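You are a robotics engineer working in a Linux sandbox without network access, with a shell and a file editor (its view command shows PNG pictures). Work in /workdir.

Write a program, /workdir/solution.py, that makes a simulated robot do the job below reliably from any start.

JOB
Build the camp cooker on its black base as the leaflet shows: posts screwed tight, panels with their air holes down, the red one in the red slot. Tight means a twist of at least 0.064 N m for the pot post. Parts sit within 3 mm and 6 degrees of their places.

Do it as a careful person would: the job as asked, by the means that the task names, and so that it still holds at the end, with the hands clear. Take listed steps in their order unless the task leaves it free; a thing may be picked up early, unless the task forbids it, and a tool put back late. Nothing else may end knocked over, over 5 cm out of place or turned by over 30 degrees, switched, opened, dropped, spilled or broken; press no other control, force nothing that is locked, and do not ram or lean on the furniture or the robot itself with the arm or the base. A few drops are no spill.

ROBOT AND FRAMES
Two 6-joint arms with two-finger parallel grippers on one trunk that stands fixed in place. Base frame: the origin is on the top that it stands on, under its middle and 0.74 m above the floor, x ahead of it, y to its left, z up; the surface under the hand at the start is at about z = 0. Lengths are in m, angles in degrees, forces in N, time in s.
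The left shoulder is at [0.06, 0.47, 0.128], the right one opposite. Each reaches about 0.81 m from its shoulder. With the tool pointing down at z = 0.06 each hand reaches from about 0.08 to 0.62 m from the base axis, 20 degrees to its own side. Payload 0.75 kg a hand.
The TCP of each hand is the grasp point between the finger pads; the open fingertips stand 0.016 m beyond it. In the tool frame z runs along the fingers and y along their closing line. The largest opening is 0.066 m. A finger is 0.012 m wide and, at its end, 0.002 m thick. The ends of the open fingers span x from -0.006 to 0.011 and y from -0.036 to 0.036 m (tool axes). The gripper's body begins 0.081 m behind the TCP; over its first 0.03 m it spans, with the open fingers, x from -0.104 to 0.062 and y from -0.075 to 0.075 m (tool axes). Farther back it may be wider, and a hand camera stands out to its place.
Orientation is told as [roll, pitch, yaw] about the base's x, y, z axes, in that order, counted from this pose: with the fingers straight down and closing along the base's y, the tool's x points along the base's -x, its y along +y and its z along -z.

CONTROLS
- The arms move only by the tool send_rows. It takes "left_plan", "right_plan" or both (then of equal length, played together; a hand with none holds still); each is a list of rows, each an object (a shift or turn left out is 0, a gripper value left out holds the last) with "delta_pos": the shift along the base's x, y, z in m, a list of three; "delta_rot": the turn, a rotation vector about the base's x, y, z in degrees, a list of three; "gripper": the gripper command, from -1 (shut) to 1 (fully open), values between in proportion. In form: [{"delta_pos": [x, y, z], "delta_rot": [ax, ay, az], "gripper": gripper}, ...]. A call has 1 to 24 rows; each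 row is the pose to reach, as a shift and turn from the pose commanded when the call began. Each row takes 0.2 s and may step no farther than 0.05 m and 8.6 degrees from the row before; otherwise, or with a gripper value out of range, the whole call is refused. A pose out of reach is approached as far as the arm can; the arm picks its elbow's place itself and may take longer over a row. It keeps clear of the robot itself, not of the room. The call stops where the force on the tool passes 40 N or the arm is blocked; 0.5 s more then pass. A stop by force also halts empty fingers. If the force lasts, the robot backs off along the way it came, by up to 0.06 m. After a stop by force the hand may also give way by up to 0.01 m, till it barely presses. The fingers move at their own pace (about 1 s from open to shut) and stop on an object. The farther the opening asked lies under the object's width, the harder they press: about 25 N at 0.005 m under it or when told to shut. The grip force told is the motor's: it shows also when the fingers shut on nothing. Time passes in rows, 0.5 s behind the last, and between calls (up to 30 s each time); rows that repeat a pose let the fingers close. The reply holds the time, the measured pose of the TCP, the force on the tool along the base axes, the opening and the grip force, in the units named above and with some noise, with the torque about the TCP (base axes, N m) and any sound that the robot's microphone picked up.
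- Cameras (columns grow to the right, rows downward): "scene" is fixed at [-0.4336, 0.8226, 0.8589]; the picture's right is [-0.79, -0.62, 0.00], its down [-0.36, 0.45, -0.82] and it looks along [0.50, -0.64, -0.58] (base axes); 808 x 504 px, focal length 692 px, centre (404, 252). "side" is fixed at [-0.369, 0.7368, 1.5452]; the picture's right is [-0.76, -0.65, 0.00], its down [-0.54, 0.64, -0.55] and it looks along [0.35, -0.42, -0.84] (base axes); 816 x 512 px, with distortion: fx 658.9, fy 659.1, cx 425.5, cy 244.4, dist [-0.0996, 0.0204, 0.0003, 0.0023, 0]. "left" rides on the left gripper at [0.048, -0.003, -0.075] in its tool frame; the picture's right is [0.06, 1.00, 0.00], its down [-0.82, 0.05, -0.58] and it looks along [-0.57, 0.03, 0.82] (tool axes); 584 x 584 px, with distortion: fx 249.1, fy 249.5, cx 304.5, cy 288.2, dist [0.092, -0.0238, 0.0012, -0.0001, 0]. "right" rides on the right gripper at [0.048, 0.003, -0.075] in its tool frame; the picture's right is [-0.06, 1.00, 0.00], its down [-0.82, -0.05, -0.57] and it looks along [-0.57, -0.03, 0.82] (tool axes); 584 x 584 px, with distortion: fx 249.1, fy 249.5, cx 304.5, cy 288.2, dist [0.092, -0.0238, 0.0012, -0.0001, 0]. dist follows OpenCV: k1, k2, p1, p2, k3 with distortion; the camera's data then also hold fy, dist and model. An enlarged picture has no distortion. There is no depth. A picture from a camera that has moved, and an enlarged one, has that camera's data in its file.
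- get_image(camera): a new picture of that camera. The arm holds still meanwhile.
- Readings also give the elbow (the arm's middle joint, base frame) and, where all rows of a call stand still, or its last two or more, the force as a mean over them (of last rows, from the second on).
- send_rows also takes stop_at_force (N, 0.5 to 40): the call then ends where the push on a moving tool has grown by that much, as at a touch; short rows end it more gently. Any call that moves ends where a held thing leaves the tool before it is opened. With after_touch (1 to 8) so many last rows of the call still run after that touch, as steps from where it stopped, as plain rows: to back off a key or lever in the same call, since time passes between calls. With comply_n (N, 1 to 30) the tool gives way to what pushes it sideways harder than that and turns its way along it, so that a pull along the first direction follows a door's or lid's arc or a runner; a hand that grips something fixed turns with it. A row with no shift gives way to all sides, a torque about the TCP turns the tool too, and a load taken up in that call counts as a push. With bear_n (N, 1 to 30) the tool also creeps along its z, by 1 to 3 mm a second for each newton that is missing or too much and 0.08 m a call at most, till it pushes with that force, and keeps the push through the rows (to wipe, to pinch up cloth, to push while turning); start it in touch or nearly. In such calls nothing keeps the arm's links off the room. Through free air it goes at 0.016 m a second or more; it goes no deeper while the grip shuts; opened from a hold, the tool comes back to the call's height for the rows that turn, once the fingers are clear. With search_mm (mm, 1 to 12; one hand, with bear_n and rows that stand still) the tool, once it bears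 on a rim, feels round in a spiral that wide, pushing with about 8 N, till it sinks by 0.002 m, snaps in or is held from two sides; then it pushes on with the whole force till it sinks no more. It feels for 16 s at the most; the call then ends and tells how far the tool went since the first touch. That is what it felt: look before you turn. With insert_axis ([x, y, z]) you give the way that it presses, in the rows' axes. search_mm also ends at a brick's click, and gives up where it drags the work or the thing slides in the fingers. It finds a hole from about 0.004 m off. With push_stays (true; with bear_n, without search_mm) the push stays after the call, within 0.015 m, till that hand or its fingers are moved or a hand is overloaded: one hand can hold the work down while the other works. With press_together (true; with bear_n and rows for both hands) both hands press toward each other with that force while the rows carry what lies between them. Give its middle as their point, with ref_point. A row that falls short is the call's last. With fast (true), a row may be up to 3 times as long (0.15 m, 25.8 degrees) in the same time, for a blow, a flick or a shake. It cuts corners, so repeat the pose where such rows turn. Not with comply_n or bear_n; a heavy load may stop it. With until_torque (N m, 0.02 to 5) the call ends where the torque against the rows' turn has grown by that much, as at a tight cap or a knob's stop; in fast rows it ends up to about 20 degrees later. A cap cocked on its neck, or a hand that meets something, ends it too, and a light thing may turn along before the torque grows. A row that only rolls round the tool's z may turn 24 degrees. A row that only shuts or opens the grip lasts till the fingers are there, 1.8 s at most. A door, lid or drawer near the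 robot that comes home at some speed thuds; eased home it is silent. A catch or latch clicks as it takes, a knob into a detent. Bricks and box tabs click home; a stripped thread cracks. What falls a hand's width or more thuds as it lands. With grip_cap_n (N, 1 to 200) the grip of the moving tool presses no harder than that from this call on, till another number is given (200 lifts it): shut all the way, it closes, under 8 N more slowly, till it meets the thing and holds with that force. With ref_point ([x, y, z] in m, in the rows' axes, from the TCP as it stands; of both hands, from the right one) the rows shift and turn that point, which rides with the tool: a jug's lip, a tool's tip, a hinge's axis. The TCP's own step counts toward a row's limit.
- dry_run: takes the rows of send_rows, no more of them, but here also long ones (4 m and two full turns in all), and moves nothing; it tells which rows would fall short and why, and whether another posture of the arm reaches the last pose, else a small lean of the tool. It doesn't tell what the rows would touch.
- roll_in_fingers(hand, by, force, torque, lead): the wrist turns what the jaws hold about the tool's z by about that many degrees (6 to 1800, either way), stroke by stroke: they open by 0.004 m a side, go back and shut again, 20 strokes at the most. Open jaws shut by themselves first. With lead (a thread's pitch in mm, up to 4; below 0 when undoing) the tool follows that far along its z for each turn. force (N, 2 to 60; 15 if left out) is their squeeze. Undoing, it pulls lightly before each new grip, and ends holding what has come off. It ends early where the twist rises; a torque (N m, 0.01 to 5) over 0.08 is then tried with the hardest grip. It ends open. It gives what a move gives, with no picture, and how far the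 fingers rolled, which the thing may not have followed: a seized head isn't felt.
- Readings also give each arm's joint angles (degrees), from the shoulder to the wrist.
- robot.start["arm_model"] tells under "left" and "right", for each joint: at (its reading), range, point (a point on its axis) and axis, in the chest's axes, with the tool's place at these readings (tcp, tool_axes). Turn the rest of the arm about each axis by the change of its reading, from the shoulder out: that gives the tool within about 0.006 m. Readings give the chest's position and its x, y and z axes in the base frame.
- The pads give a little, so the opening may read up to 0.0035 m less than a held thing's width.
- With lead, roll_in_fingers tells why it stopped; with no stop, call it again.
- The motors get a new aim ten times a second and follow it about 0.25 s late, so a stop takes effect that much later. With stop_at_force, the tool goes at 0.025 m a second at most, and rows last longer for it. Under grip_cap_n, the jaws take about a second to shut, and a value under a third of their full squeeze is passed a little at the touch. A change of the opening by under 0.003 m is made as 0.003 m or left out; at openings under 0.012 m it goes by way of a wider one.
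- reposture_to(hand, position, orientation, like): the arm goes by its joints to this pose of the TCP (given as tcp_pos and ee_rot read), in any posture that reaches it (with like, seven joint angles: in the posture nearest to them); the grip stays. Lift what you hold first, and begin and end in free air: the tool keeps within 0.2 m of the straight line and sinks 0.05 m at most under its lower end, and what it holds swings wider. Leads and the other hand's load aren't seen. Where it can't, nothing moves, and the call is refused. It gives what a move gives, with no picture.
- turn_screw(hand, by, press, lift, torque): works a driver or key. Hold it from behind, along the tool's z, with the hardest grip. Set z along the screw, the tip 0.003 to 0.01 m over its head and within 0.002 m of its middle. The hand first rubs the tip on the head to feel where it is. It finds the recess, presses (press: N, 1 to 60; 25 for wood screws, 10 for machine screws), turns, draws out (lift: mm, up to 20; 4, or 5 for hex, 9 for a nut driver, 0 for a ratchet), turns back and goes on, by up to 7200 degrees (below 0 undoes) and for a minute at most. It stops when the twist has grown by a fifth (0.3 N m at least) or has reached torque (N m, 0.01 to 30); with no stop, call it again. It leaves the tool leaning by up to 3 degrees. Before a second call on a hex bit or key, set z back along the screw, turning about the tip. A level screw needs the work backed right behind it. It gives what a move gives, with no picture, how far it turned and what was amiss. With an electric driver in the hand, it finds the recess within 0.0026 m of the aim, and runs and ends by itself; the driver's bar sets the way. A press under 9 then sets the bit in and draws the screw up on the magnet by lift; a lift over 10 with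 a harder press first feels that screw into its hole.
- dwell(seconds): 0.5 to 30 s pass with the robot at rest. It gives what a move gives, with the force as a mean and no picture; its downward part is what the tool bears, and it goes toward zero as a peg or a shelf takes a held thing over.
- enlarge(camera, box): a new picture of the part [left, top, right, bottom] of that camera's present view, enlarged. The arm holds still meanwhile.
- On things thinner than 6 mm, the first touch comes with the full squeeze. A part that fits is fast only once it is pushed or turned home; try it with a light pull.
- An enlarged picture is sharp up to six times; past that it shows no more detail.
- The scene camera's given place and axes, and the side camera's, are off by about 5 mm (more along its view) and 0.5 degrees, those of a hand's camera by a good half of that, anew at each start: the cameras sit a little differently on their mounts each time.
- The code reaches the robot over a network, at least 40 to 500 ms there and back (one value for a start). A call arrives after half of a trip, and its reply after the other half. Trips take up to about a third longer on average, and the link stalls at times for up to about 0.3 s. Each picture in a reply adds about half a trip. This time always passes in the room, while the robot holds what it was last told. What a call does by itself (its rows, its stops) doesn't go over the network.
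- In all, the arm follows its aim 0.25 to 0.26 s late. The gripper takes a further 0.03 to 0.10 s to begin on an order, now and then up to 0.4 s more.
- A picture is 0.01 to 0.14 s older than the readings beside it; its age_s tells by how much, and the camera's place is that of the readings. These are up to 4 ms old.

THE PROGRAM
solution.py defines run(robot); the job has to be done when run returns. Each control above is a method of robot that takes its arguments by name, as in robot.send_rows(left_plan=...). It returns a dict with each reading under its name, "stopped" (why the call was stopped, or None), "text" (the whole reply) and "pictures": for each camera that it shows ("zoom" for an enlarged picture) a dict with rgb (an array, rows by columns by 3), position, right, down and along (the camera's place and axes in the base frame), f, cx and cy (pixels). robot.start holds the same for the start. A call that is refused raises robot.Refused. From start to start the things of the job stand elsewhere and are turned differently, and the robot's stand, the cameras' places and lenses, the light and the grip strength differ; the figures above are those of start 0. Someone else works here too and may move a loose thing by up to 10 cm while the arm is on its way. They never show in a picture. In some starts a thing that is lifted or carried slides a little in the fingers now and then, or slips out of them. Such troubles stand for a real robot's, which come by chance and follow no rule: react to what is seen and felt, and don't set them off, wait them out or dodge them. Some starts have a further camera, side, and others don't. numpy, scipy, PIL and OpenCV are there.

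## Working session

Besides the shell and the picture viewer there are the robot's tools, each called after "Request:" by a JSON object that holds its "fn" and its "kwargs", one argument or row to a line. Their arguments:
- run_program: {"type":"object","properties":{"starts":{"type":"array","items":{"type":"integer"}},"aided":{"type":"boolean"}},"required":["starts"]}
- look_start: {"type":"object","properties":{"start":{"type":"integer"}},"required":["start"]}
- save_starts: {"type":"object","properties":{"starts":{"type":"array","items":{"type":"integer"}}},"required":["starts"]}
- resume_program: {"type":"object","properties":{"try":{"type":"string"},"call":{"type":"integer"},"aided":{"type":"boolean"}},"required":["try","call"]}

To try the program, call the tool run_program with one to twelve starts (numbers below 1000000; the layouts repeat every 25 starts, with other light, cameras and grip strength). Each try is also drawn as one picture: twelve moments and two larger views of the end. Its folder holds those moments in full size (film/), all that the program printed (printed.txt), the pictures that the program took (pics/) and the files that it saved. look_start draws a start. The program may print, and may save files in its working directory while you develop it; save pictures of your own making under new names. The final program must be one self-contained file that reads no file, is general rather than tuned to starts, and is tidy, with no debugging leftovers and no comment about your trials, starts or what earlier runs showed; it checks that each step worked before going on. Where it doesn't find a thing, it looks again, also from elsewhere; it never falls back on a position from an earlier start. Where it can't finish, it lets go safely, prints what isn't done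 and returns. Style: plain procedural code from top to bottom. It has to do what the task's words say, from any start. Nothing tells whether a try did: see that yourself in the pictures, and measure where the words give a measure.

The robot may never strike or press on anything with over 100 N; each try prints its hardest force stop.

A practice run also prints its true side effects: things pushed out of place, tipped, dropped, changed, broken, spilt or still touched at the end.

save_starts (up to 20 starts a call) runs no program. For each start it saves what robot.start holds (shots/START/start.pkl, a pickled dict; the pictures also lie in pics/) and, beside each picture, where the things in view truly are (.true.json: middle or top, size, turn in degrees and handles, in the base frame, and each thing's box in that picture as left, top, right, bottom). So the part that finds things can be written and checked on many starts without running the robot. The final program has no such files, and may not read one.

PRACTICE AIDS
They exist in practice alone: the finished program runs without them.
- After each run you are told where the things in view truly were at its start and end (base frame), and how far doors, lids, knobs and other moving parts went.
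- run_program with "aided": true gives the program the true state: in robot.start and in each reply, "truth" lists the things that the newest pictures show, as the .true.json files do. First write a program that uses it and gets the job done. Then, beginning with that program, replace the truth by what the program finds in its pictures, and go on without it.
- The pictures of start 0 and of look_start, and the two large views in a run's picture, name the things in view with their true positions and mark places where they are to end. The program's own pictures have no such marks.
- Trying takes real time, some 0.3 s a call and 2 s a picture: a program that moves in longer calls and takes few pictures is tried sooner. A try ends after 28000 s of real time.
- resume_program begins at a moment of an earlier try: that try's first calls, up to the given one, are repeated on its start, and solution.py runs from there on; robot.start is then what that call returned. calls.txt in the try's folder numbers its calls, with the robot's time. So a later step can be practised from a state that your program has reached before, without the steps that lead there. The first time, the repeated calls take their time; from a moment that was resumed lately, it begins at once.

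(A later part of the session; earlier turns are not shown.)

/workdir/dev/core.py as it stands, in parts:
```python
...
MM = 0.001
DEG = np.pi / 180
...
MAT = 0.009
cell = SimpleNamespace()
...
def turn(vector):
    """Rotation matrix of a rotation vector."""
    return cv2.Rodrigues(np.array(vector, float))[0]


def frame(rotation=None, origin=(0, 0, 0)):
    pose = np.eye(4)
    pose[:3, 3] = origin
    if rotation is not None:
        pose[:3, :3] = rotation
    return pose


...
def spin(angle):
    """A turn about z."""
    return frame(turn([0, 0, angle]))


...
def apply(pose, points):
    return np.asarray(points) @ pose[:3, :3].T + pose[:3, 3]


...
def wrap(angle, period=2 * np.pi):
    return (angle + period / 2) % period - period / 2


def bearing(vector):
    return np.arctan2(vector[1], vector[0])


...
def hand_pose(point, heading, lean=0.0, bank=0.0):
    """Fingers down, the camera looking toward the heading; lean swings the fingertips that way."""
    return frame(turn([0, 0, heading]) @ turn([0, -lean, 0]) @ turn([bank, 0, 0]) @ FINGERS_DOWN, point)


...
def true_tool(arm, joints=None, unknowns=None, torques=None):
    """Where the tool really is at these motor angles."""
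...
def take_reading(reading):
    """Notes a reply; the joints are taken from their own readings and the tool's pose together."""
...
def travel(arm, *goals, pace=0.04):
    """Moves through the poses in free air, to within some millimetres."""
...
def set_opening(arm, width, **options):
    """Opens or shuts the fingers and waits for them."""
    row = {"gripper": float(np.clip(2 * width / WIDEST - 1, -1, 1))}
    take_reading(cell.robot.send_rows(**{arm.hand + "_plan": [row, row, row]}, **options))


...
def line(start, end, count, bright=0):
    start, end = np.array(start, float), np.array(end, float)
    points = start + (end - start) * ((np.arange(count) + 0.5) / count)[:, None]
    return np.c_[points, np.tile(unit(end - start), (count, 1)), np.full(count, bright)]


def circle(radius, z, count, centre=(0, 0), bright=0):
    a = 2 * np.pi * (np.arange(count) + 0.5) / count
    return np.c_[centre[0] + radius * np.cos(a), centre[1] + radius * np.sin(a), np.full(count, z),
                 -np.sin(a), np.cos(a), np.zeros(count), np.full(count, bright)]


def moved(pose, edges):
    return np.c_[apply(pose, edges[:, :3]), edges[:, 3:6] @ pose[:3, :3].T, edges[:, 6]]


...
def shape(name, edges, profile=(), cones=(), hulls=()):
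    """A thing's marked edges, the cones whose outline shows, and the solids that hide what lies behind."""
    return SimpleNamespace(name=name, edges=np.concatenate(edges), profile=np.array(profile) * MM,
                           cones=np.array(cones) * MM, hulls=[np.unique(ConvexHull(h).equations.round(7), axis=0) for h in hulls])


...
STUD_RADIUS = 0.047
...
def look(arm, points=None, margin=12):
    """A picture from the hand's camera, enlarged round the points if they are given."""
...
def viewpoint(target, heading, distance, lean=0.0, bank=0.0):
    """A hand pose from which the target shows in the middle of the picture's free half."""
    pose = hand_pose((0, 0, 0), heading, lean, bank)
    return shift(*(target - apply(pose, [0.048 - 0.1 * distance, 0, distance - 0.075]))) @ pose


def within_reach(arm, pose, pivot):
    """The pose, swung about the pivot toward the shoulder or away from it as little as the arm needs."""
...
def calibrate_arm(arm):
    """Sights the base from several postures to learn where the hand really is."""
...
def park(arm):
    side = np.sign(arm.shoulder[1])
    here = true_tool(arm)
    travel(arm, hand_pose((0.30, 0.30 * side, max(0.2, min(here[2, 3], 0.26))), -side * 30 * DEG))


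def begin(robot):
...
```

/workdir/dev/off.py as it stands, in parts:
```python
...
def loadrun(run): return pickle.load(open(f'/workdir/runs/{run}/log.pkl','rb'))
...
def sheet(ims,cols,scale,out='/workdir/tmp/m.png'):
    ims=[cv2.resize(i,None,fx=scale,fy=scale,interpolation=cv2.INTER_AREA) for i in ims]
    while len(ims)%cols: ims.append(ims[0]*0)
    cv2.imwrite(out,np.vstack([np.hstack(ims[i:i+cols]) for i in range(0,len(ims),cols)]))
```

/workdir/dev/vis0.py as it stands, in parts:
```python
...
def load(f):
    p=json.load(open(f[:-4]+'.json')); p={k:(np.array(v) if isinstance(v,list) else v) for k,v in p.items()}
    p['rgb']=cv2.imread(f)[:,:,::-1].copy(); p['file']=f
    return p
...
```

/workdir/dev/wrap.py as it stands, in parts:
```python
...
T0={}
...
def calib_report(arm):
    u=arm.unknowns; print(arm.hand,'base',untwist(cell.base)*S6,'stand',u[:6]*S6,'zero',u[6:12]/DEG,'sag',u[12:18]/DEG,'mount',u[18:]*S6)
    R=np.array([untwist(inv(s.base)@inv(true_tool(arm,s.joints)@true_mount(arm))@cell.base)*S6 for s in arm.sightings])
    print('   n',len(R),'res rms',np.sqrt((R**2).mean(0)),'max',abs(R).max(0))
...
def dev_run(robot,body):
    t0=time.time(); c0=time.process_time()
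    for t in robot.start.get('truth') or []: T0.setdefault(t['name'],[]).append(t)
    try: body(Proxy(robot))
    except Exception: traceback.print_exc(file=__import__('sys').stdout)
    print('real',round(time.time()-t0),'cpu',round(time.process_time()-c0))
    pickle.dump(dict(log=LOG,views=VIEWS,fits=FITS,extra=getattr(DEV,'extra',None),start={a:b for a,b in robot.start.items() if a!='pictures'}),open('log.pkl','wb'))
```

```bash
cd /workdir && cat src/40_cal.py
```

```text
# ---------------------------------------------------------------- calibration


def recalibrate(arm):
    """Fits the arm's unknowns to its sightings of the base and of its own fingers; the first arm also places the base."""
    def base_at(x):
        return cell.base @ shift(*x[24:26]) @ spin(x[26]) if len(x) > 24 else cell.base

    def errors(x):
        mount, base = true_mount(arm, x[:24]), base_at(x)
        parts = [x[:24] / arm.doubt, untwist(inv(arm.mount_seen.pose) @ arm.mount @ inv(mount)) @ arm.mount_seen.weight]
        for seen in arm.sightings:
            camera = true_tool(arm, seen.joints, x[:24], seen.torques) @ mount
            miss = untwist(inv(seen.base) @ inv(camera) @ base) @ seen.weight
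            parts.append(miss / (1 + miss @ miss / 60) ** 0.25 if len(arm.sightings) > 4 else miss)
        return np.concatenate(parts)
    x = np.r_[arm.unknowns, np.zeros(3 if arm.sightings and not cell.anchored else 0)]
    for _ in range(15):
        values, slopes = jacobian(errors, x)
        step = np.linalg.lstsq(slopes, values, rcond=None)[0]
        x = x - step
        if np.abs(step).max() < 1e-4:
            break
    arm.unknowns, cell.base = x[:24], base_at(x)


def weight_of(fit, floor):
    return np.linalg.cholesky(inv(fit.covariance + np.diag(floor ** 2)))


def calibrate_mount(arm):
    """Finds how the camera sits on the hand from the fingers at two openings."""
    views = []
    for width in (0.03, WIDEST):
        set_opening(arm, width)
        set_opening(arm, width)
        view = look(arm, apply(true_tool(arm), [(0, y, z) for y in (-0.04, 0.04) for z in (-0.015, 0.03)]))
        view.camera = arm.mount
        edges = [moved(shift(y=side * width / 2), FINGERS[side].edges) for side in (1, -1)]
        views.append((view, shape("finger", edges)))
    pose, doubt = np.eye(4), spread(3, 0.25)
    for view, fingers in views:
        if view is views[0][0]:
            pose = search_pose([view], fingers, pose, spread(8, 6, 9, 0, 0, 0), blur=3)
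        fit = fit_pose([view], fingers, pose, doubt, prior=np.eye(4))
        pose = fit.pose
        if fit.share > 0.6:
            arm.mount_seen = SimpleNamespace(pose=fit.pose, weight=weight_of(fit, spread(0.15, 0.02)))
    if arm.mount_seen is None:
        raise Trouble("the %s camera does not show its fingers" % arm.hand)
    recalibrate(arm)


def top_view(view, centre, z, half, step=MM):
    """The picture as it would look from straight above on the plane at height z; rows run along x."""
    offsets = np.arange(-half, half + step / 2, step)
    x, y = np.meshgrid(centre[0] + offsets, centre[1] + offsets, indexing="ij")
    points = np.stack([x, y, np.full_like(x, z)], -1)
    return sample(view.image, pixels(view, apply(inv(view.camera), points))), points


def find_base(view):
    """The base anywhere under the camera, as this view's uncalibrated place has it; None if it is not there."""
    image, points = top_view(view, view.tool[:2, 3], MAT + 0.02, 0.3)
    ridges = cv2.morphologyEx(image.max(2), cv2.MORPH_TOPHAT, np.ones((7, 7), np.uint8))
    ridges = cv2.GaussianBlur(ridges / (ridges + 25), (0, 0), 1.5)
    candidates = []
    for angle in np.arange(-30, 30, 3) * DEG:
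        pattern = np.zeros((201, 201), np.float32)
        marks = np.round(apply(spin(angle), BASE.edges[:, :3]) / MM).astype(int) + 100
        pattern[marks[:, 0], marks[:, 1]] = 1
        match = cv2.matchTemplate(ridges, cv2.GaussianBlur(pattern, (0, 0), 2.5), cv2.TM_CCOEFF)
        _, merit, _, (column, row) = cv2.minMaxLoc(match)
        candidates.append((merit, angle, row + 100, column + 100))
    _, angle, row, column = max(candidates)
    pose = shift(*points[row, column, :2], MAT) @ spin(angle)
    pose = search_pose([view], BASE, pose, spread(8, 8, 16, 8, 8, 4), tries=6000)
    redness = []
    for k in range(6):
        slot = apply(pose @ spin(k * 60 * DEG), line((-SLOT_RADIUS, -0.03, 0.02), (-SLOT_RADIUS, 0.03, 0.02), 20)[:, :3])
        colour = sample(view.image, pixels(view, apply(inv(view.camera), slot))[None])[0].mean(0)
        redness.append((colour[0] - colour[1]) / (colour[0] + 20))
    pose = pose @ spin(np.argmax(redness) * 60 * DEG)
    fit = fit_pose([view], BASE, pose, spread(10, 4), reaches=(4, 3, 2, 2))
    return fit if fit.share > 0.6 and fit.count > 150 and max(redness) > 0.25 else None


def note_sighting(view, fit):
    arm = view.arm
    arm.sightings.append(SimpleNamespace(joints=view.joints, torques=weight_torques(arm, view.joints),
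                                         base=inv(view.camera) @ fit.pose, weight=weight_of(fit, spread(0.12, 0.04))))
    recalibrate(arm)
    place_view(view)


def base_outline():
    return apply(cell.base, circle(0.092, 0.02, 12)[:, :3])


def viewpoint(target, heading, distance, lean=0.0, bank=0.0):
    """A hand pose from which the target shows in the middle of the picture's free half."""
    pose = hand_pose((0, 0, 0), heading, lean, bank)
    return shift(*(target - apply(pose, [0.048 - 0.1 * distance, 0, distance - 0.075]))) @ pose


def within_reach(arm, pose, pivot):
    """The pose, swung about the pivot toward the shoulder or away from it as little as the arm needs."""
    axis = np.cross([0, 0, 1], unit((pivot - arm.shoulder) * [1, 1, 0]))
    for angle in sorted(range(-50, 31, 2), key=abs):
        swung = shift(*pivot) @ frame(turn(axis * angle * DEG)) @ shift(*-pivot) @ pose
        if posture(arm, swung, elbow=32) is not None:
            return swung
    raise Trouble("the %s hand cannot reach %s" % (arm.hand, pivot.round(3)))


def locate_base(arm):
    """Looks for the base from above, and sets the world frame by it if that is not yet done."""
    side = np.sign(arm.shoulder[1])
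    first = np.array([0.33, 0.0, MAT]) if cell.base is None else cell.base[:3, 3]
    for offset in ((0, 0), (0.03, 0.08 * side), (-0.06, 0), (0.06, 0), (0, -0.08 * side), (0, 0.18 * side)):
        target = first + np.r_[offset, 0]
        travel(arm, within_reach(arm, viewpoint(target, bearing(target - arm.shoulder), 0.32), target))
        view = look(arm)
        fit = find_base(view)
        if fit is not None:
            if cell.base is None:
                middle = apply(fit.pose, [0, 0, 0.02])
                cell.base = shift(middle[0], middle[1], MAT) @ spin(bearing(fit.pose[:3, 0]))
            return note_sighting(view, fit)
    raise Trouble("the base was not found")


def calibrate_arm(arm):
    """Sights the base from several postures to learn where the hand really is."""
    if cell.anchored:
        arm.doubt[:6] = spread(15, 15, 4, 0.8, 0.8, 1.5)
    calibrate_mount(arm)
    locate_base(arm)
    side = np.sign(arm.shoulder[1])
    for heading, distance, lean, bank in ((0, 0.2, 10, 0), (60, 0.22, 0, 10), (120, 0.24, 0, 15), (30, 0.32, 40, 0),
                                          (-30, 0.3, 40, 0), (-60, 0.22, 5, -10), (-120, 0.24, 0, -15)):
        centre = apply(cell.base, [0, 0, 0.02])
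        pose = viewpoint(centre, bearing(centre - arm.shoulder) + side * heading * DEG, distance, lean * DEG, side * bank * DEG)
        travel(arm, within_reach(arm, pose, centre))
        view = look(arm, base_outline(), margin=25 if len(arm.sightings) < 4 else 8)
        guess = search_pose([view], BASE, cell.base, spread(14, 14, 10, 3, 3, 3) / len(arm.sightings) ** 0.5, blur=2, tries=4000)
        fit = fit_pose([view], BASE, guess, spread(10, 4), reaches=(5, 3, 2, 2))
        if fit.share > 0.6:
            note_sighting(view, fit)
    if len(arm.sightings) < 5:
        raise Trouble("the %s camera saw too little of the base" % arm.hand)
    cell.anchored = True


def park(arm):
    side = np.sign(arm.shoulder[1])
    here = true_tool(arm)
    travel(arm, hand_pose((0.30, 0.30 * side, max(0.2, min(here[2, 3], 0.26))), -side * 30 * DEG))


def begin(robot):
    cell.robot, cell.base, cell.anchored, cell.built = robot, None, False, []
    cell.left, cell.right = cell.arms = [new_arm(robot.start, hand) for hand in ("left", "right")]
    take_reading(robot.start)
    for arm in cell.arms:
        arm.lens = make_view(arm, robot.start["pictures"][arm.hand])
```

```bash
cd /workdir && cat dev/build.sh dev/wrap.py dev/geo.py dev/off.py dev/e4.py
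```

```text
#!/bin/bash
# usage: build.sh [experiment]  -> solution.py
cd /workdir
python3 - "$@" <<'P'
import sys,glob,os
parts=sorted(glob.glob('src/[0-9]*.py'))
t=''.join(open(f).read() for f in parts)
t=t.replace('#PARTS\n',open('src/parts.py').read() if os.path.exists('src/parts.py') else '')
open('dev/core.py','w').write(t)
if len(sys.argv)>1: t+='\n'+open('dev/wrap.py').read()+open(sys.argv[1]).read()
open('solution.py','w').write(t.rstrip()+'\n')
P
python3 -c "import ast;ast.parse(open('/workdir/solution.py').read())"
# ======== development wrapper
import pickle, time, os, traceback
np.set_printoptions(precision=2,suppress=True,linewidth=220)
S6=np.array([1e3,1e3,1e3,57.296,57.296,57.296])
LOG=[]; TRUTH={}; NFIT=[0]; DEV=SimpleNamespace(draw=True,save=True,nview=0)
class Proxy:
    def __init__(s,r): s._r=r; s.start=r.start; s.Refused=r.Refused; s.n=0; s.truth=r.start.get('truth')
    def __getattr__(s,name):
        def f(**k):
            r=getattr(s._r,name)(**k); s.n+=1
            if r.get('truth') is not None: s.truth=r['truth']
            LOG.append(dict(n=s.n,name=name,args=k,r={a:b for a,b in r.items() if a!='pictures'}))
            ex=[t for t in r['text'].split('\n') if t.split(':')[0] not in r and 'times;' not in t and t!='taken']
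            if ex or r['stopped']: print(f'   [{s.n} {name}]',r['stopped'],ex)
            return r
        return f
def truth(name,near=None):
    T=[t for t in cell.robot.truth or [] if name in t['name']]
    if near is not None: T=sorted(T,key=lambda t:norm(np.array(t['centre'])-near))[:1]
    return [(t['centre'],t['yaw'],t['tilt']) for t in T]
T0={}
def to_world(p):
    b=T0['cooker base'][0]; return apply(cell.base@inv(shift(b['centre'][0],b['centre'][1],MAT)@spin((b['yaw']+90)*DEG)),p)
def calib_report(arm):
    u=arm.unknowns; print(arm.hand,'base',untwist(cell.base)*S6,'stand',u[:6]*S6,'zero',u[6:12]/DEG,'sag',u[12:18]/DEG,'mount',u[18:]*S6)
    R=np.array([untwist(inv(s.base)@inv(true_tool(arm,s.joints)@true_mount(arm))@cell.base)*S6 for s in arm.sightings])
    print('   n',len(R),'res rms',np.sqrt((R**2).mean(0)),'max',abs(R).max(0))
def packview(v): return dict(hand=v.arm.hand,joints=v.joints,opening=v.opening,dist=v.dist,fx=v.fx,fy=v.fy,cx=v.cx,cy=v.cy,tool=v.tool,camera=v.camera,id=v.id,held=None if v.arm.held is None else (v.arm.held.thing.name,v.arm.held.pose))
VIEWS={}; FITS=[]
_mv=make_view
def make_view(arm,picture):
    v=_mv(arm,picture); DEV.nview+=1; v.id=DEV.nview; v.rgb=picture['rgb']; v.call=cell.robot.n; VIEWS[v.id]=dict(packview(v),call=v.call,truth=cell.robot.truth,base=cell.base,built=[(t.name,p) for t,p in cell.built])
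    if DEV.save: cv2.imwrite(f'v{v.id:03d}.png',picture['rgb'][:,:,::-1])
    return v
def overlay(v,thing,pose,img=None,col=(0,255,0)):
    img=v.rgb[:,:,::-1].copy() if img is None else img; E=showing(v,thing,pose)
    if len(E):
        for u in edge_spots(v,pose,E)[0]: cv2.circle(img,(int(u[0]*16),int(u[1]*16)),18,col,-1,cv2.LINE_AA,4)
    return img
_fp=fit_pose
def fit_pose(views,thing,pose,doubt,reaches=(8,5,3,2),prior=None,**k):
    f=_fp(views,thing,pose,doubt,reaches,prior,**k); NFIT[0]+=1
    FITS.append(dict(n=NFIT[0],views=[packview(v) for v in views],thing=thing.name,pose0=pose,prior=prior,doubt=doubt,pose=f.pose,share=f.share,count=f.count,built=[(t.name,p) for t,p in cell.built]))
    if DEV.draw: print(f'      fit{NFIT[0]} c{cell.robot.n} v{[v.id for v in views]} {thing.name} share {f.share:.2f} n {f.count} at',f.pose[:3,3]*1e3,f'tilt {tilt_of(f.pose)/DEG:.1f} d',gap(pose if prior is None else prior,f.pose)*S6)
    return f
def dev_run(robot,body):
    t0=time.time(); c0=time.process_time()
    for t in robot.start.get('truth') or []: T0.setdefault(t['name'],[]).append(t)
    try: body(Proxy(robot))
    except Exception: traceback.print_exc(file=__import__('sys').stdout)
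    print('real',round(time.time()-t0),'cpu',round(time.process_time()-c0))
    pickle.dump(dict(log=LOG,views=VIEWS,fits=FITS,extra=getattr(DEV,'extra',None),start={a:b for a,b in robot.start.items() if a!='pictures'}),open('log.pkl','wb'))
from off import *
from scipy.optimize import least_squares
run='009_start0'; L=loadrun(run)
def C(r,z,n=40,c=(0,0)): return circle(r*MM,z*MM,n,np.array(c)*MM)
def Ln(a,b,n): return line(np.array(a)*MM,np.array(b)*MM,n)
def post(p): return shape('x',[C(p['r'],0,16),C(p['r'],p['h'],16),C(p['rt'],p['H'],10)],[(0,0),(p['r']-.1,0),(p['r']-.1,p['h']),(p['rp']-.1,p['h']),(p['rp']-.1,p['hp']),(p['rt']-.1,p['H']),(0,p['H'])],[((p['r'],0),(p['r'],p['h'])),((p['rp'],p['h']),(p['rp'],p['hp']))])
def pan(p): return shape('x',[C(p['r'],0),C(p['r'],p['h']),C(p['ri'],p['h']),C(p['ri'],p['f'])],[(0,0),(p['r']-.1,0),(p['r']-.1,p['h']),(p['ri']+.1,p['h']),(p['ri']+.1,p['f']-.1),(0,p['f']-.1)],[((p['r'],0),(p['r'],p['h']))])
def stove(p): return shape('x',[C(p['rb'],p['zb']),C(p['ro'],p['ho']),C(p['r'],p['hb']),C(p['rf'],p['hf'])],[(0,0),(25,0),(p['rb']-.1,p['zb']),(p['r']-.1,p['hb']),(28,31),(22,41),(22.5,43.5),(21.9,43.5),(p['rf']+.3,p['hf']-.1),(0,p['hf']-.1)],[((p['rb'],p['zb']),(p['r'],p['hb']))])
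def cover(p): return shape('x',[C(p['r'],p['t']),C(p['rk'],p['t'],16),C(p['rt'],p['H'],16)],[(0,0),(p['r']-.1,0),(p['r']-.1,p['t']),(p['rk']-.1,p['t']),(p['rk']-.1,p['H']-1),(0,p['H']-1)],[((p['rk'],p['t']),(p['rk'],p['H']-1))])
def ring(p):
    E=[C(p['r'],p['t'],60),C(p['ri'],p['t'])]; H=[]
    for k in range(3):
        E.append(C(p['rh'],p['t'],12,spin(k*120*DEG)[:2,0]*p['R']))
        S=spin((60+k*120)*DEG)
        E+=[moved(S,Ln((x,-p['w'],p['H']),(x,p['w'],p['H']),6)) for x in (p['a'],p['b'])]
        E+=[moved(S,Ln((x,y,p['t']+1),(x,y,p['H']-1),5)) for x in (p['a'],p['b']) for y in (p['w'],-p['w'])]
        E+=[moved(S,Ln((p['a'],-p['w'],p['t']),(p['a'],p['w'],p['t']),6))]
        H.append(apply(S,np.array([(x,y,z) for x in (p['a']+.1,p['b']-.1) for y in (-p['w']+.1,p['w']-.1) for z in (0,p['H']-.1)])*MM))
    return shape('x',E,[(p['ri'],0),(p['r'],0)],[],H)
def panel(p):
    w,h,c,t=p['w'],p['h'],p['c'],p['t']; E=[]
    for y in (t,-t):
        P=[(-w,y,14),(-w,y,h-c),(-w+c,y,h),(w-c,y,h),(w,y,h-c),(w,y,14)]
        E+=[Ln(a,b,n) for a,b,n in zip(P,P[1:],(14,3,18,3,14))]
        E+=[moved(shift(k*p['d']*MM,y*MM,p['zh']*MM)@frame(turn([np.pi/2,0,0])),C(p['rh'],0,12)) for k in (-1.5,-.5,.5,1.5)]
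    return shape('x',E,[(0,0)],[],[np.array([(s*x,y,z) for s in (1,-1) for y in (t-.1,-t+.1) for x,z in ((w-.1,0),(w-.1,h-c),(w-c,h-.1))])*MM])
M={'pot post':(post,dict(r=7.4,h=69.5,rp=3,hp=79.5,rt=1.8,H=82.5),[]),
 'priming pan':(pan,dict(r=33.5,h=16,ri=32,f=1.5),[]),
 'blue brew pot':(pan,dict(r=41,h=70,ri=39.3,f=2),[]),
 'red can stove':(stove,dict(r=28.8,rb=28,zb=3,ro=23.8,ho=44.3,hb=26,rf=19,hf=39.5),[]),
 'copper filler cover':(cover,dict(r=18.5,t=2,rk=5,rt=4.4,H=17),[]),
 'blue brew lid':(cover,dict(r=43,t=10,rk=7.5,rt=6.8,H=30),[]),
 'pot ring':(ring,dict(r=55,t=4,ri=25,rh=3.7,R=47,w=9,a=50,b=53,H=22),[]),
 'tall windscreen panel':(panel,dict(w=38,h=85,c=5,t=1.2,d=17,zh=22,rh=4),[]),
 'low windscreen panel':(panel,dict(w=38,h=45,c=5,t=1.2,d=17,zh=22,rh=4),[])}
def alledges(th,eye): 
    fl=[flanks(a,b,eye,10) for a,b in th.cones]
    return np.concatenate([th.edges]+[f if len(f) else np.tile([0,0,-1,1,0,0,0.],(20,1)) for f in fl])
ims=[]
for name in [n for n in M if any(a in n for a in sys.argv[1:])]:
    fn,p,_=M[name]; c,t,ids=L['extra'][name]; V=[loadview(run,L['views'][i]) for i in ids]
    th=fn(p); pose=shift(c[0],c[1],c[2]-t['size'][2]/2)
    if name=='pot ring':
        pose=pose@spin((t['yaw']+90)*DEG)
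        pose=search_pose(V,th,pose,spread(3,3,2,1,1,60),blur=3,tries=3000)
    else: pose=search_pose(V,th,pose,spread(4,4,2,12,12,0) if 'pan'==name[-3:] else spread(8,8,2,1,1,0) if 'lid' in name or 'w pot' in name else spread(3,3,2,4,1,1),blur=3,tries=3000)
    K=list(p); p0=np.array([p[k] for k in K],float); x=np.zeros(len(K)+6+6*len(V)); cam0=[v.camera for v in V]
    def un(x): return fn(dict(zip(K,p0+x[:len(K)]))),pose@twist(x[len(K):][:6]/S6),[cm@twist(x[len(K)+6+6*i:][:6]/S6) for i,cm in enumerate(cam0)]
    for reach in (12,9,6,4,3,2,2):
        th,P,cams=un(x); obs=[]
        for v,cm in zip(V,cams):
            v.camera=cm; eye=apply(inv(P),cm[:3,3]); E=alledges(th,eye); uv,n=edge_spots(v,P,E)
            ok=~hidden_by(th,np.eye(4),E[:,:3],eye)&in_picture(v,uv)&(E[:,2]>-.5); off=nearest_edges(v,uv,n,E[:,6],reach); ok&=np.isfinite(off)
            obs.append((ok,(uv+off[:,None]*n)[ok],n[ok],eye))
        def res(x):
            th,P,cams=un(x)
            return np.concatenate([((pixels(v,apply(inv(cm)@P,alledges(th,eye)[ok,:3]))-g)*n).sum(1) for v,cm,(ok,g,n,eye) in zip(V,cams,obs)]+[x[:len(K)]*.15,x[len(K):][:6]*.1,x[len(K)+6:]*np.tile([1.5,1.5,1.5,5,5,5],len(V))])
        r=least_squares(res,x,loss='cauchy',f_scale=max(.6,reach/3),max_nfev=8,diff_step=None); x=r.x
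    th,P,cams=un(x)
    print(name,dict(zip(K,(p0+x[:len(K)]).round(2).tolist())),'pose',untwist(P)*S6,'inl',(abs(r.fun)<1).mean().round(2),'camshift',abs(x[len(K)+6:].reshape(-1,6)).max(0))
    for v,cm in zip(V,cams): v.camera=cm; ims.append(overlay(v,th,P))
sheet(ims,5,.54)
import pickle,sys,numpy as np,cv2
sys.path.insert(0,'/workdir/dev'); sys.path.insert(0,'/workdir/tmp')
import core
from core import *
from mont import mont
np.set_printoptions(precision=2,suppress=True,linewidth=220)
S6=np.array([1e3,1e3,1e3,57.296,57.296,57.296])
cell.built=[]
def loadrun(run): return pickle.load(open(f'/workdir/runs/{run}/log.pkl','rb'))
def loadview(run,d):
    rgb=cv2.imread(f'/workdir/runs/{run}/v{d["id"]:03d}.png')[:,:,::-1].copy()
    v=SimpleNamespace(**d); v.rgb=rgb; v.image=cv2.GaussianBlur(rgb.astype(np.float32),(0,0),0.7); v.slopes={}
    held=d.get('held'); v.arm=SimpleNamespace(hand=d['hand'],held=None)
    if held and hasattr(core,'PARTS'): v.arm.held=SimpleNamespace(thing=THING(held[0]),pose=held[1])
    return v
def THING(n): return [t for t in vars(core).values() if isinstance(t,SimpleNamespace) and getattr(t,'name',0)==n][0]
def dots(img,uv,col=(0,255,0),r=20):
    for u in uv:
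        if np.all(np.abs(u)<3000): cv2.circle(img,(int(u[0]*16),int(u[1]*16)),r,col,-1,cv2.LINE_AA,4)
    return img
def overlay(v,thing,pose,img=None,col=(0,255,0)):
    img=v.rgb[:,:,::-1].copy() if img is None else img; E=showing(v,thing,pose)
    return dots(img,edge_spots(v,pose,E)[0],col) if len(E) else img
def sheet(ims,cols,scale,out='/workdir/tmp/m.png'):
    ims=[cv2.resize(i,None,fx=scale,fy=scale,interpolation=cv2.INTER_AREA) for i in ims]
    while len(ims)%cols: ims.append(ims[0]*0)
    cv2.imwrite(out,np.vstack([np.hstack(ims[i:i+cols]) for i in range(0,len(ims),cols)]))
def body(robot):
    begin(robot); rng=np.random.default_rng(1); DEV.extra={}
    park(cell.left)
    for arm in (cell.right,cell.left):
        DEV.draw=False; calibrate_arm(arm); calib_report(arm)
        names=['priming pan','pot ring','blue brew pot','red can stove','copper filler cover'] if arm.hand=='right' else ['pot post','low windscreen panel','tall windscreen panel','blue brew lid']
        for n in names:
            t=T0[n][-1 if n.startswith('tall') else 0]; c=to_world(t['centre']); r=max(t['size'])/2*1.15+0.006
            ids=[]
            for h,l in ((0,0),(0,50),(70,35),(-70,35)):
                d=0.15
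                while True:
                    p=viewpoint(c,bearing(c-arm.shoulder)+h*DEG,d,l*DEG)
                    try: p=within_reach(arm,p,c)
                    except Trouble: p=None;break
                    if p[2,3]>0.135: break
                    d+=0.01
                if p is None or min(norm(apply(p,[0,0,-k])[:2]) for k in (0,.1,.2))<0.15: continue
                try: travel(arm,p)
                except Trouble as e: print(e); continue
                ids.append(look(arm,c+r*np.r_[np.eye(3),-np.eye(3)],margin=3).id)
            DEV.extra[n]=(c,t,ids); print(n,ids)
        p=apply(cell.base,[0,0.06 if arm.hand=='left' else 0,0.12])
        G=hand_pose(p,bearing(p-arm.shoulder),10*DEG); travel(arm,G)
        if arm.hand=='right':
            for k in range(8):
                take_reading(robot.send_rows(right_plan=[{}])); print('zero',arm.joints/DEG)
            for k in range(8):
                take_reading(robot.dwell(seconds=0.7)); print('dwell',arm.joints/DEG)
        for k in range(6):
            G2=shift(*rng.normal(size=3)*[.003,.003,.012])@G
            travel(arm,G2,pace=0.01); e0=gap(true_tool(arm),G2)*S6; n0=robot.n
            ok=settle(arm,G2); print('settle',e0,ok,robot.n-n0,gap(true_tool(arm),G2)*S6)
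        park(arm)
def run(robot): dev_run(robot,body)
```

View /workdir/start0/pics/000_scene.png

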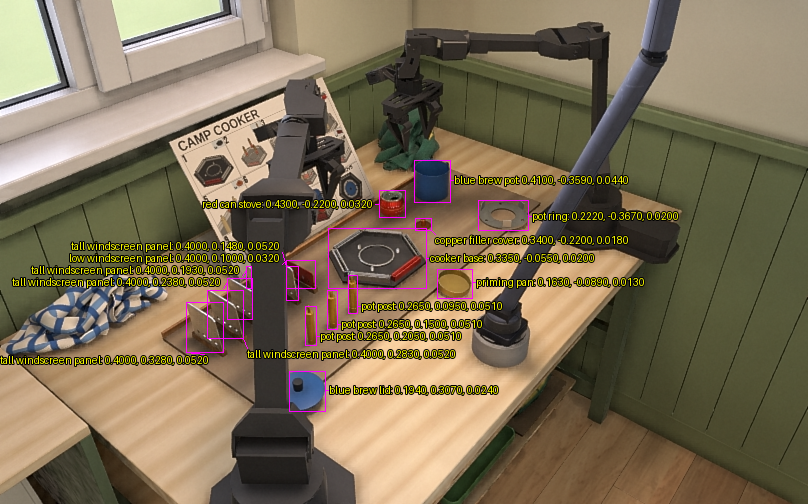

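```bash
cd /workdir && cat tmp/mont.py; ls runs; ls shots/0 shots/0/pics; python3 - <<'P'
import json
t=json.load(open('shots/0/pics/000_scene.true.json'))
for k in (t if isinstance(t,list) else t.get('things',t)): print(k)
P
cat runs/009_start0/calls.txt | head -30
```

```text
import sys, cv2, numpy as np
def mont(files, cols, scale=1.0, out='tmp/m.png'):
    ims=[cv2.imread(f) if isinstance(f,str) else f for f in files]
    ims=[cv2.resize(i,None,fx=scale,fy=scale,interpolation=cv2.INTER_AREA if scale<1 else cv2.INTER_CUBIC) for i in ims]
    h=max(i.shape[0] for i in ims); w=max(i.shape[1] for i in ims)
    rows=(len(ims)+cols-1)//cols
    M=np.zeros((rows*h,cols*w,3),np.uint8)
    for k,i in enumerate(ims):
        M[k//cols*h:k//cols*h+i.shape[0],k%cols*w:k%cols*w+i.shape[1]]=i
    cv2.imwrite(out,M)
if __name__=='__main__':
    mont(sys.argv[4:],int(sys.argv[2]),float(sys.argv[3]),sys.argv[1])
003_start0
004_start0
005_start0
006_start1
006_start3
007_start1
008_start0
009_start0
010_start0
011_start0
012_start0
013_start0
014_start1
shots/0:
pics
start.pkl

shots/0/pics:
000_left.json
000_left.png
000_left.true.json
000_right.json
000_right.png
000_right.true.json
000_scene.json
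000_scene.png
000_scene.true.json
000_side.json
000_side.png
000_side.true.json
{'name': 'priming pan', 'centre': [0.163, -0.089, 0.013], 'size': [0.067, 0.067, 0.016], 'yaw': 28.0, 'tilt': 10, 'foot_top_z': [-0.002, 0.029], 'box': [437, 269, 472, 298]}
{'name': 'red can stove', 'centre': [0.43, -0.22, 0.032], 'size': [0.058, 0.058, 0.045], 'yaw': -90.0, 'tilt': 0, 'foot_top_z': [0.009, 0.054], 'box': [379, 190, 405, 217]}
{'name': 'copper filler cover', 'centre': [0.34, -0.22, 0.018], 'size': [0.037, 0.037, 0.017], 'yaw': -90.0, 'tilt': 0, 'foot_top_z': [0.009, 0.026], 'box': [415, 218, 431, 230]}
{'name': 'pot ring', 'centre': [0.222, -0.367, 0.02], 'size': [0.112, 0.112, 0.022], 'yaw': 100.0, 'tilt': 0, 'foot_top_z': [0.009, 0.031], 'box': [478, 200, 528, 230]}
{'name': 'blue brew pot', 'centre': [0.41, -0.359, 0.044], 'size': [0.111, 0.082, 0.07], 'yaw': -90.0, 'tilt': 0, 'foot_top_z': [0.009, 0.079], 'box': [414, 160, 450, 202]}
{'name': 'blue brew lid', 'centre': [0.194, 0.307, 0.024], 'size': [0.086, 0.086, 0.03], 'yaw': -151.0, 'tilt': 0, 'foot_top_z': [0.009, 0.039], 'box': [289, 371, 325, 411]}
{'name': 'low windscreen panel', 'centre': [0.4, 0.1, 0.032], 'size': [0.076, 0.002, 0.045], 'yaw': 0.0, 'tilt': 0, 'foot_top_z': [0.009, 0.054], 'box': [286, 260, 315, 288]}
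{'name': 'tall windscreen panel', 'centre': [0.4, 0.148, 0.052], 'size': [0.076, 0.002, 0.085], 'yaw': 0.0, 'tilt': 3, 'foot_top_z': [0.009, 0.094], 'box': [286, 266, 298, 300]}
{'name': 'tall windscreen panel', 'centre': [0.4, 0.193, 0.052], 'size': [0.076, 0.002, 0.085], 'yaw': 0.0, 'tilt': 3, 'foot_top_z': [0.009, 0.094], 'box': [246, 266, 251, 288]}
{'name': 'tall windscreen panel', 'centre': [0.4, 0.238, 0.052], 'size': [0.076, 0.002, 0.085], 'yaw': 0.0, 'tilt': 3, 'foot_top_z': [0.009, 0.094], 'box': [227, 278, 252, 319]}
{'name': 'tall windscreen panel', 'centre': [0.4, 0.283, 0.052], 'size': [0.076, 0.002, 0.085], 'yaw': 0.0, 'tilt': 3, 'foot_top_z': [0.009, 0.094], 'box': [207, 290, 243, 338]}
{'name': 'tall windscreen panel', 'centre': [0.4, 0.328, 0.052], 'size': [0.076, 0.002, 0.085], 'yaw': 0.0, 'tilt': 3, 'foot_top_z': [0.009, 0.094], 'box': [186, 302, 223, 352]}
{'name': 'pot post', 'centre': [0.265, 0.095, 0.051], 'size': [0.015, 0.015, 0.083], 'yaw': -90.0, 'tilt': 0, 'foot_top_z': [0.009, 0.092], 'box': [348, 275, 357, 313]}
{'name': 'pot post', 'centre': [0.265, 0.15, 0.051], 'size': [0.015, 0.015, 0.083], 'yaw': -90.0, 'tilt': 0, 'foot_top_z': [0.009, 0.092], 'box': [327, 290, 337, 329]}
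{'name': 'pot post', 'centre': [0.265, 0.205, 0.051], 'size': [0.015, 0.015, 0.083], 'yaw': -90.0, 'tilt': 0, 'foot_top_z': [0.009, 0.092], 'box': [305, 306, 316, 345]}
{'name': 'cooker base', 'centre': [0.335, -0.055, 0.02], 'size': [0.208, 0.18, 0.022], 'yaw': -90.0, 'tilt': 0, 'foot_top_z': [0.009, 0.031], 'box': [328, 228, 426, 288]}
1 2.7 s send_rows
2 4.3 s send_rows
3 5.5 s send_rows
4 5.6 s enlarge
5 7.3 s send_rows
6 8.5 s send_rows
7 8.6 s enlarge
8 12.5 s send_rows
9 12.6 s get_image
10 14.7 s send_rows
11 14.8 s enlarge
12 18.8 s send_rows
13 18.9 s enlarge
14 22.9 s send_rows
15 23.0 s enlarge
16 28.7 s send_rows
17 29.5 s send_rows
18 29.6 s enlarge
19 34.3 s send_rows
20 34.4 s enlarge
21 38.0 s send_rows
22 38.1 s enlarge
23 42.1 s send_rows
24 42.2 s enlarge
25 48.0 s send_rows
26 48.8 s send_rows
27 48.9 s enlarge
28 52.3 s send_rows
29 52.4 s enlarge
30 57.4 s send_rows
```

```bash
cd /workdir && cat > src/parts.py <<'P'

def lathe(name, circles, profile, cones):
    """A round part from its marked circles, its cross-section and the cones that show an outline, in millimetres."""
    edges = [circle(r * MM, z * MM, int(12 + r)) for r, z in circles]
    return shape(name, edges, profile, cones)


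def ring_shape():
    edges, tabs = [circle(0.056, 0.0038, 60), circle(0.028, 0.0038, 40)], []
    for k in range(3):
        edges.append(circle(0.0037, 0.0038, 14, spin(k * 120 * DEG)[:2, 0] * STUD_RADIUS))
        tab = [line((x, -0.01, 0.022), (x, 0.01, 0.022), 6) for x in (0.0505, 0.0531)]
        tab += [line((x, y, 0.005), (x, y, 0.021), 4) for x in (0.0505, 0.0531) for y in (-0.01, 0.01)]
        place = spin((60 + k * 120) * DEG)
        edges.append(moved(place, np.concatenate(tab)))
        tabs.append(apply(place, [(x, y, z) for x in (0.0506, 0.053) for y in (-0.0099, 0.0099) for z in (0, 0.0219)]))
    return shape("ring", edges, [(28.1, 3.7), (55.9, 3.7)], hulls=tabs)


def panel_shape(name, height):
    """A panel in its xz plane, the air holes near its lower edge."""
    outline = np.array([(-38, 14), (-38, height - 5), (-33, height), (33, height), (38, height - 5), (38, 14)]) * MM
    edges = []
    for y in (-0.0011, 0.0011):
        edges += [line((a[0], y, a[1]), (b[0], y, b[1]), int(norm(a - b) / 0.004) + 1) for a, b in zip(outline, outline[1:])]
        edges += [moved(frame(turn([90 * DEG, 0, 0]), (x * MM, y, 0.0215)), circle(0.004, 0, 10)) for x in (-24, -8, 8, 24)]
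    corners = np.r_[outline, [(-0.038, 0), (0.038, 0)]] * 0.998
    return shape(name, edges, hulls=[[(x, y, z) for x, z in corners for y in (-0.001, 0.001)]])


POST = lathe("post", [(7.35, 0), (7.35, 69.5), (1.8, 82.7)],
             [(0, 0), (7.25, 0), (7.25, 69.4), (2.9, 69.4), (2.9, 79.5), (1.7, 82.6), (0, 82.6)],
             [((7.35, 0), (7.35, 69.5)), ((3, 69.5), (3, 79.5))])
PAN = lathe("pan", [(33.6, 2.4), (33.6, 16), (32.3, 16), (32.3, 2.4)],
            [(0, 2.3), (33.5, 2.3), (33.5, 15.9), (32.4, 15.9), (32.4, 2.3)], [((33.6, 2.4), (33.6, 16))])
STOVE = lathe("stove", [(29.2, 5.5), (29.2, 25.3), (23.5, 43.8), (19.1, 39)],
              [(0, 0), (25, 0), (29.1, 5.5), (29.1, 25.3), (28, 31), (22, 41), (22.5, 43.5), (21.9, 43.5), (19.4, 38.9), (0, 38.9)],
              [((29.2, 5.5), (29.2, 25.3))])
COVER = lathe("cover", [(18.5, 1.9), (6, 1.9), (5.35, 17)],
              [(0, 0), (18.4, 0), (18.4, 1.8), (5.9, 1.8), (5.9, 16), (0, 16)], [((6, 1.9), (6, 16))])
RING = ring_shape()
TALL_PANEL = panel_shape("tall panel", 85)
RED_PANEL = panel_shape("red panel", 45)
POT = lathe("pot", [(41, 1), (41, 70), (39.5, 70), (39.5, 2)],
            [(0, 1.9), (40.9, 0.9), (40.9, 69.9), (39.6, 69.9), (39.6, 1.9)], [((41, 1), (41, 70))])
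LID = lathe("lid", [(43, 10), (8.5, 13.5), (7.8, 30)],
            [(0, 0), (38, 0), (38, 8), (42.9, 8), (42.9, 9.9), (8.4, 13.4), (8.4, 29), (0, 29)], [((8.5, 13.5), (8.5, 29))])
P
cat >> dev/wrap.py <<'P'
def checkpoint(name,**more):
    keep={k:v for k,v in vars(cell).items() if k not in('robot','reading')}
    for a in cell.arms: a.lens.rgb=None; a.lens.slopes={}; a.lens.image=np.zeros(a.lens.image.shape[:2]+(0,),np.float32)
    class P(pickle.Pickler):
        def persistent_id(s,o):
            if isinstance(o,SimpleNamespace) and hasattr(o,'edges') and hasattr(o,'hulls'): return o.name
    with open(f'ck_{name}.pkl','wb') as f: P(f).dump(dict(cell=keep,n=cell.robot.n,T0=T0,more=more,nview=DEV.nview))
    print(f'## checkpoint {name} at call {cell.robot.n} clock {cell.reading["clock"]}')
def restore(robot):
    import base64,io,zlib
    class U(pickle.Unpickler):
        def persistent_load(s,n): return [t for t in globals().values() if isinstance(t,SimpleNamespace) and hasattr(t,'hulls') and t.name==n][0]
    d=U(io.BytesIO(zlib.decompress(base64.b64decode(CK)))).load()
    vars(cell).update(d['cell']); cell.robot=robot; robot.n=d['n']; T0.clear(); T0.update(d['T0']); DEV.nview=d['nview']; take_reading(robot.start)
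    return d['more']
def state(arm,tag=''):
    T=true_tool(arm); print(f'  {tag} c{cell.robot.n} t{cell.reading["clock"]} {arm.hand} at',T[:3,3]*1e3,'open',round(arm.opening*1e3,1),'grip',cell.reading[arm.hand+'_finger_force'],'F',arm.force,'M',cell.reading[arm.hand+'_moment'])
P
cat > dev/build.sh <<'P'
#!/bin/bash
# usage: build.sh [experiment [checkpoint]]  -> solution.py
cd /workdir
python3 - "$@" <<'Q'
import sys,glob,os,base64,zlib
parts=sorted(glob.glob('src/[0-9]*.py'))
t=''.join(open(f).read() for f in parts)
t=t.replace('#PARTS\n',open('src/parts.py').read())
open('dev/core.py','w').write(t)
if len(sys.argv)>1:
    t+='\nCK=%r\n'%(base64.b64encode(zlib.compress(open(sys.argv[2],'rb').read())).decode() if len(sys.argv)>2 else None)
    t+=open('dev/wrap.py').read()+open(sys.argv[1]).read()
open('solution.py','w').write(t.rstrip()+'\n')
Q
python3 -c "import ast;ast.parse(open('/workdir/solution.py').read())"
P
dev/build.sh; python3 - <<'P'
import sys; sys.path.insert(0,'dev')
from off import *
L=loadrun('009_start0')
ims=[]
for n in ['blue brew lid','blue brew pot','red can stove']:
    for i in L['extra'][n][2]: ims.append(cv2.imread(f'runs/009_start0/v{i:03d}.png'))
sheet(ims,4,.62)
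P
```

```text
(no output)
```

View /workdir/tmp/m.png

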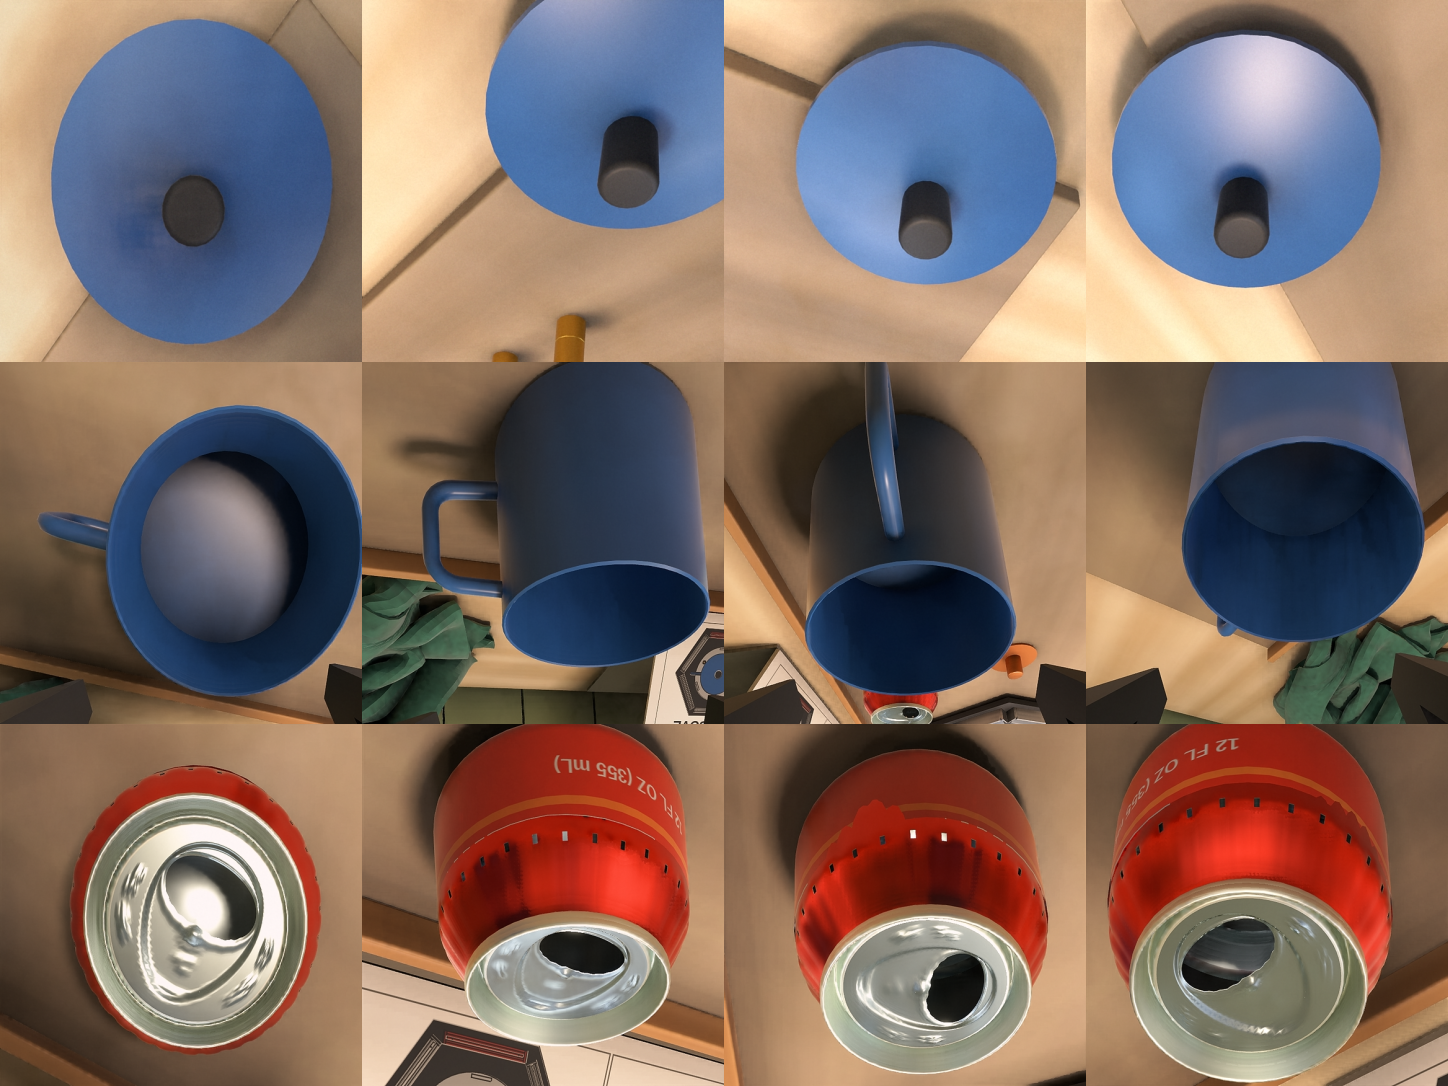

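```bash
cd /workdir && cat > dev/e7.py <<'P'
def body(robot):
    begin(robot); DEV.extra={}
    park(cell.left); DEV.draw=False
    for arm in (cell.right,cell.left):
        calibrate_arm(arm); calib_report(arm); s=np.sign(arm.shoulder[1])
        for t in ((0.38,0.22),(0.22,0.33),(0.22,0.05)):
            c=np.array([t[0],t[1]*s,MAT])
            travel(arm,within_reach(arm,viewpoint(c,bearing(c-arm.shoulder),0.30,-12*DEG),c)); print('survey',look(arm).id)
        park(arm)
    checkpoint('cal')
    R,L=cell.right,cell.left
    set_opening(R,0.012)
    c=np.array([0.33,-0.10,0.20]); ids=[]
    travel(R,hand_pose(c,60*DEG))
    t=c+[0,0,0.03]
    travel(L,viewpoint(t,bearing(t-L.shoulder),0.22,80*DEG))
    for h in (-65,-20,25,70,115,160):
        travel(R,hand_pose(c,h*DEG)); v=look(L,t+0.06*np.r_[np.eye(3),-np.eye(3)],margin=3); ids.append((v.id,true_tool(R),R.opening))
    DEV.extra['fing']=ids
def run(robot): dev_run(robot,body)
P
dev/build.sh dev/e7.py
```

```text
(no output)
```

Request:
{"fn": "run_program", "kwargs": {
  "starts": [0],
  "aided": true
}}

```text
start 0: the program ran to its end; ended at 149 s after 77 calls; force stops 0; side effects: none; picture: runs/015_start0/film.png
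truly, at the start (base frame, m): priming pan middle [0.163, -0.089, 0.013], turned 28.0 degrees; red can stove middle [0.43, -0.22, 0.032], turned -90.0 degrees; copper filler cover middle [0.34, -0.22, 0.018], turned -90.0 degrees; pot ring middle [0.222, -0.367, 0.02], turned 100.0 degrees; blue brew pot middle [0.41, -0.359, 0.044], turned -90.0 degrees; blue brew lid middle [0.194, 0.307, 0.024], turned -151.0 degrees; low windscreen panel middle [0.4, 0.1, 0.032], turned 0.0 degrees; tall windscreen panel middle [0.4, 0.148, 0.052], turned 0.0 degrees; tall windscreen panel middle [0.4, 0.193, 0.052], turned 0.0 degrees; tall windscreen panel middle [0.4, 0.238, 0.052], turned 0.0 degrees; tall windscreen panel middle [0.4, 0.283, 0.052], turned 0.0 degrees; tall windscreen panel middle [0.4, 0.328, 0.052], turned 0.0 degrees; pot post middle [0.265, 0.095, 0.051], turned -90.0 degrees; pot post middle [0.265, 0.15, 0.051], turned -90.0 degrees; pot post middle [0.265, 0.205, 0.051], turned -90.0 degrees; cooker base middle [0.335, -0.055, 0.02], turned -90.0 degrees
truly, at the end (base frame, m): priming pan middle [0.163, -0.089, 0.013], turned 28.0 degrees; red can stove middle [0.43, -0.22, 0.032], turned -90.0 degrees; copper filler cover middle [0.34, -0.22, 0.018], turned -90.0 degrees; pot ring middle [0.222, -0.367, 0.02], turned 100.0 degrees; blue brew pot middle [0.41, -0.359, 0.044], turned -90.0 degrees; blue brew lid middle [0.194, 0.307, 0.024], turned -151.0 degrees; low windscreen panel middle [0.4, 0.1, 0.032], turned 0.0 degrees; tall windscreen panel middle [0.4, 0.148, 0.052], turned 0.0 degrees; tall windscreen panel middle [0.4, 0.193, 0.052], turned 0.0 degrees; tall windscreen panel middle [0.4, 0.238, 0.052], turned 0.0 degrees; tall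 windscreen panel middle [0.4, 0.283, 0.052], turned 0.0 degrees; tall windscreen panel middle [0.4, 0.328, 0.052], turned 0.0 degrees; pot post middle [0.265, 0.095, 0.051], turned -90.0 degrees; pot post middle [0.265, 0.15, 0.051], turned -90.0 degrees; pot post middle [0.265, 0.205, 0.051], turned -90.0 degrees; cooker base middle [0.335, -0.055, 0.02], turned -90.0 degrees
right base [331.02 -46.66   9.     0.     0.     0.89] stand [ 4.53  4.69  0.6  -0.43  0.12  0.32] zero [ 0.73 -0.25  0.87 -0.63  0.65  1.43] sag [-0.   -0.02 -0.2  -0.27 -0.03 -0.  ] mount [-1.95  0.34 -0.17 -0.18 -0.48  0.13]
   n 8 res rms [0.14 0.15 0.18 0.11 0.15 0.02] max [0.23 0.3  0.31 0.22 0.23 0.04]
survey 13
survey 14
survey 15
left base [331.02 -46.66   9.     0.     0.     0.89] stand [-0.29  5.19  0.35  0.06 -0.17  2.53] zero [ 1.36  0.14 -0.16  1.04  3.74  0.82] sag [-0.    0.01  0.   -0.01 -0.16 -0.  ] mount [ 0.41 -3.63  5.16 -0.18 -0.05  0.03]
   n 8 res rms [0.06 0.17 0.24 0.14 0.14 0.04] max [0.11 0.31 0.53 0.32 0.25 0.05]
survey 26
survey 27
survey 28
## checkpoint cal at call 61 clock 117.5
real 134 cpu 8
```

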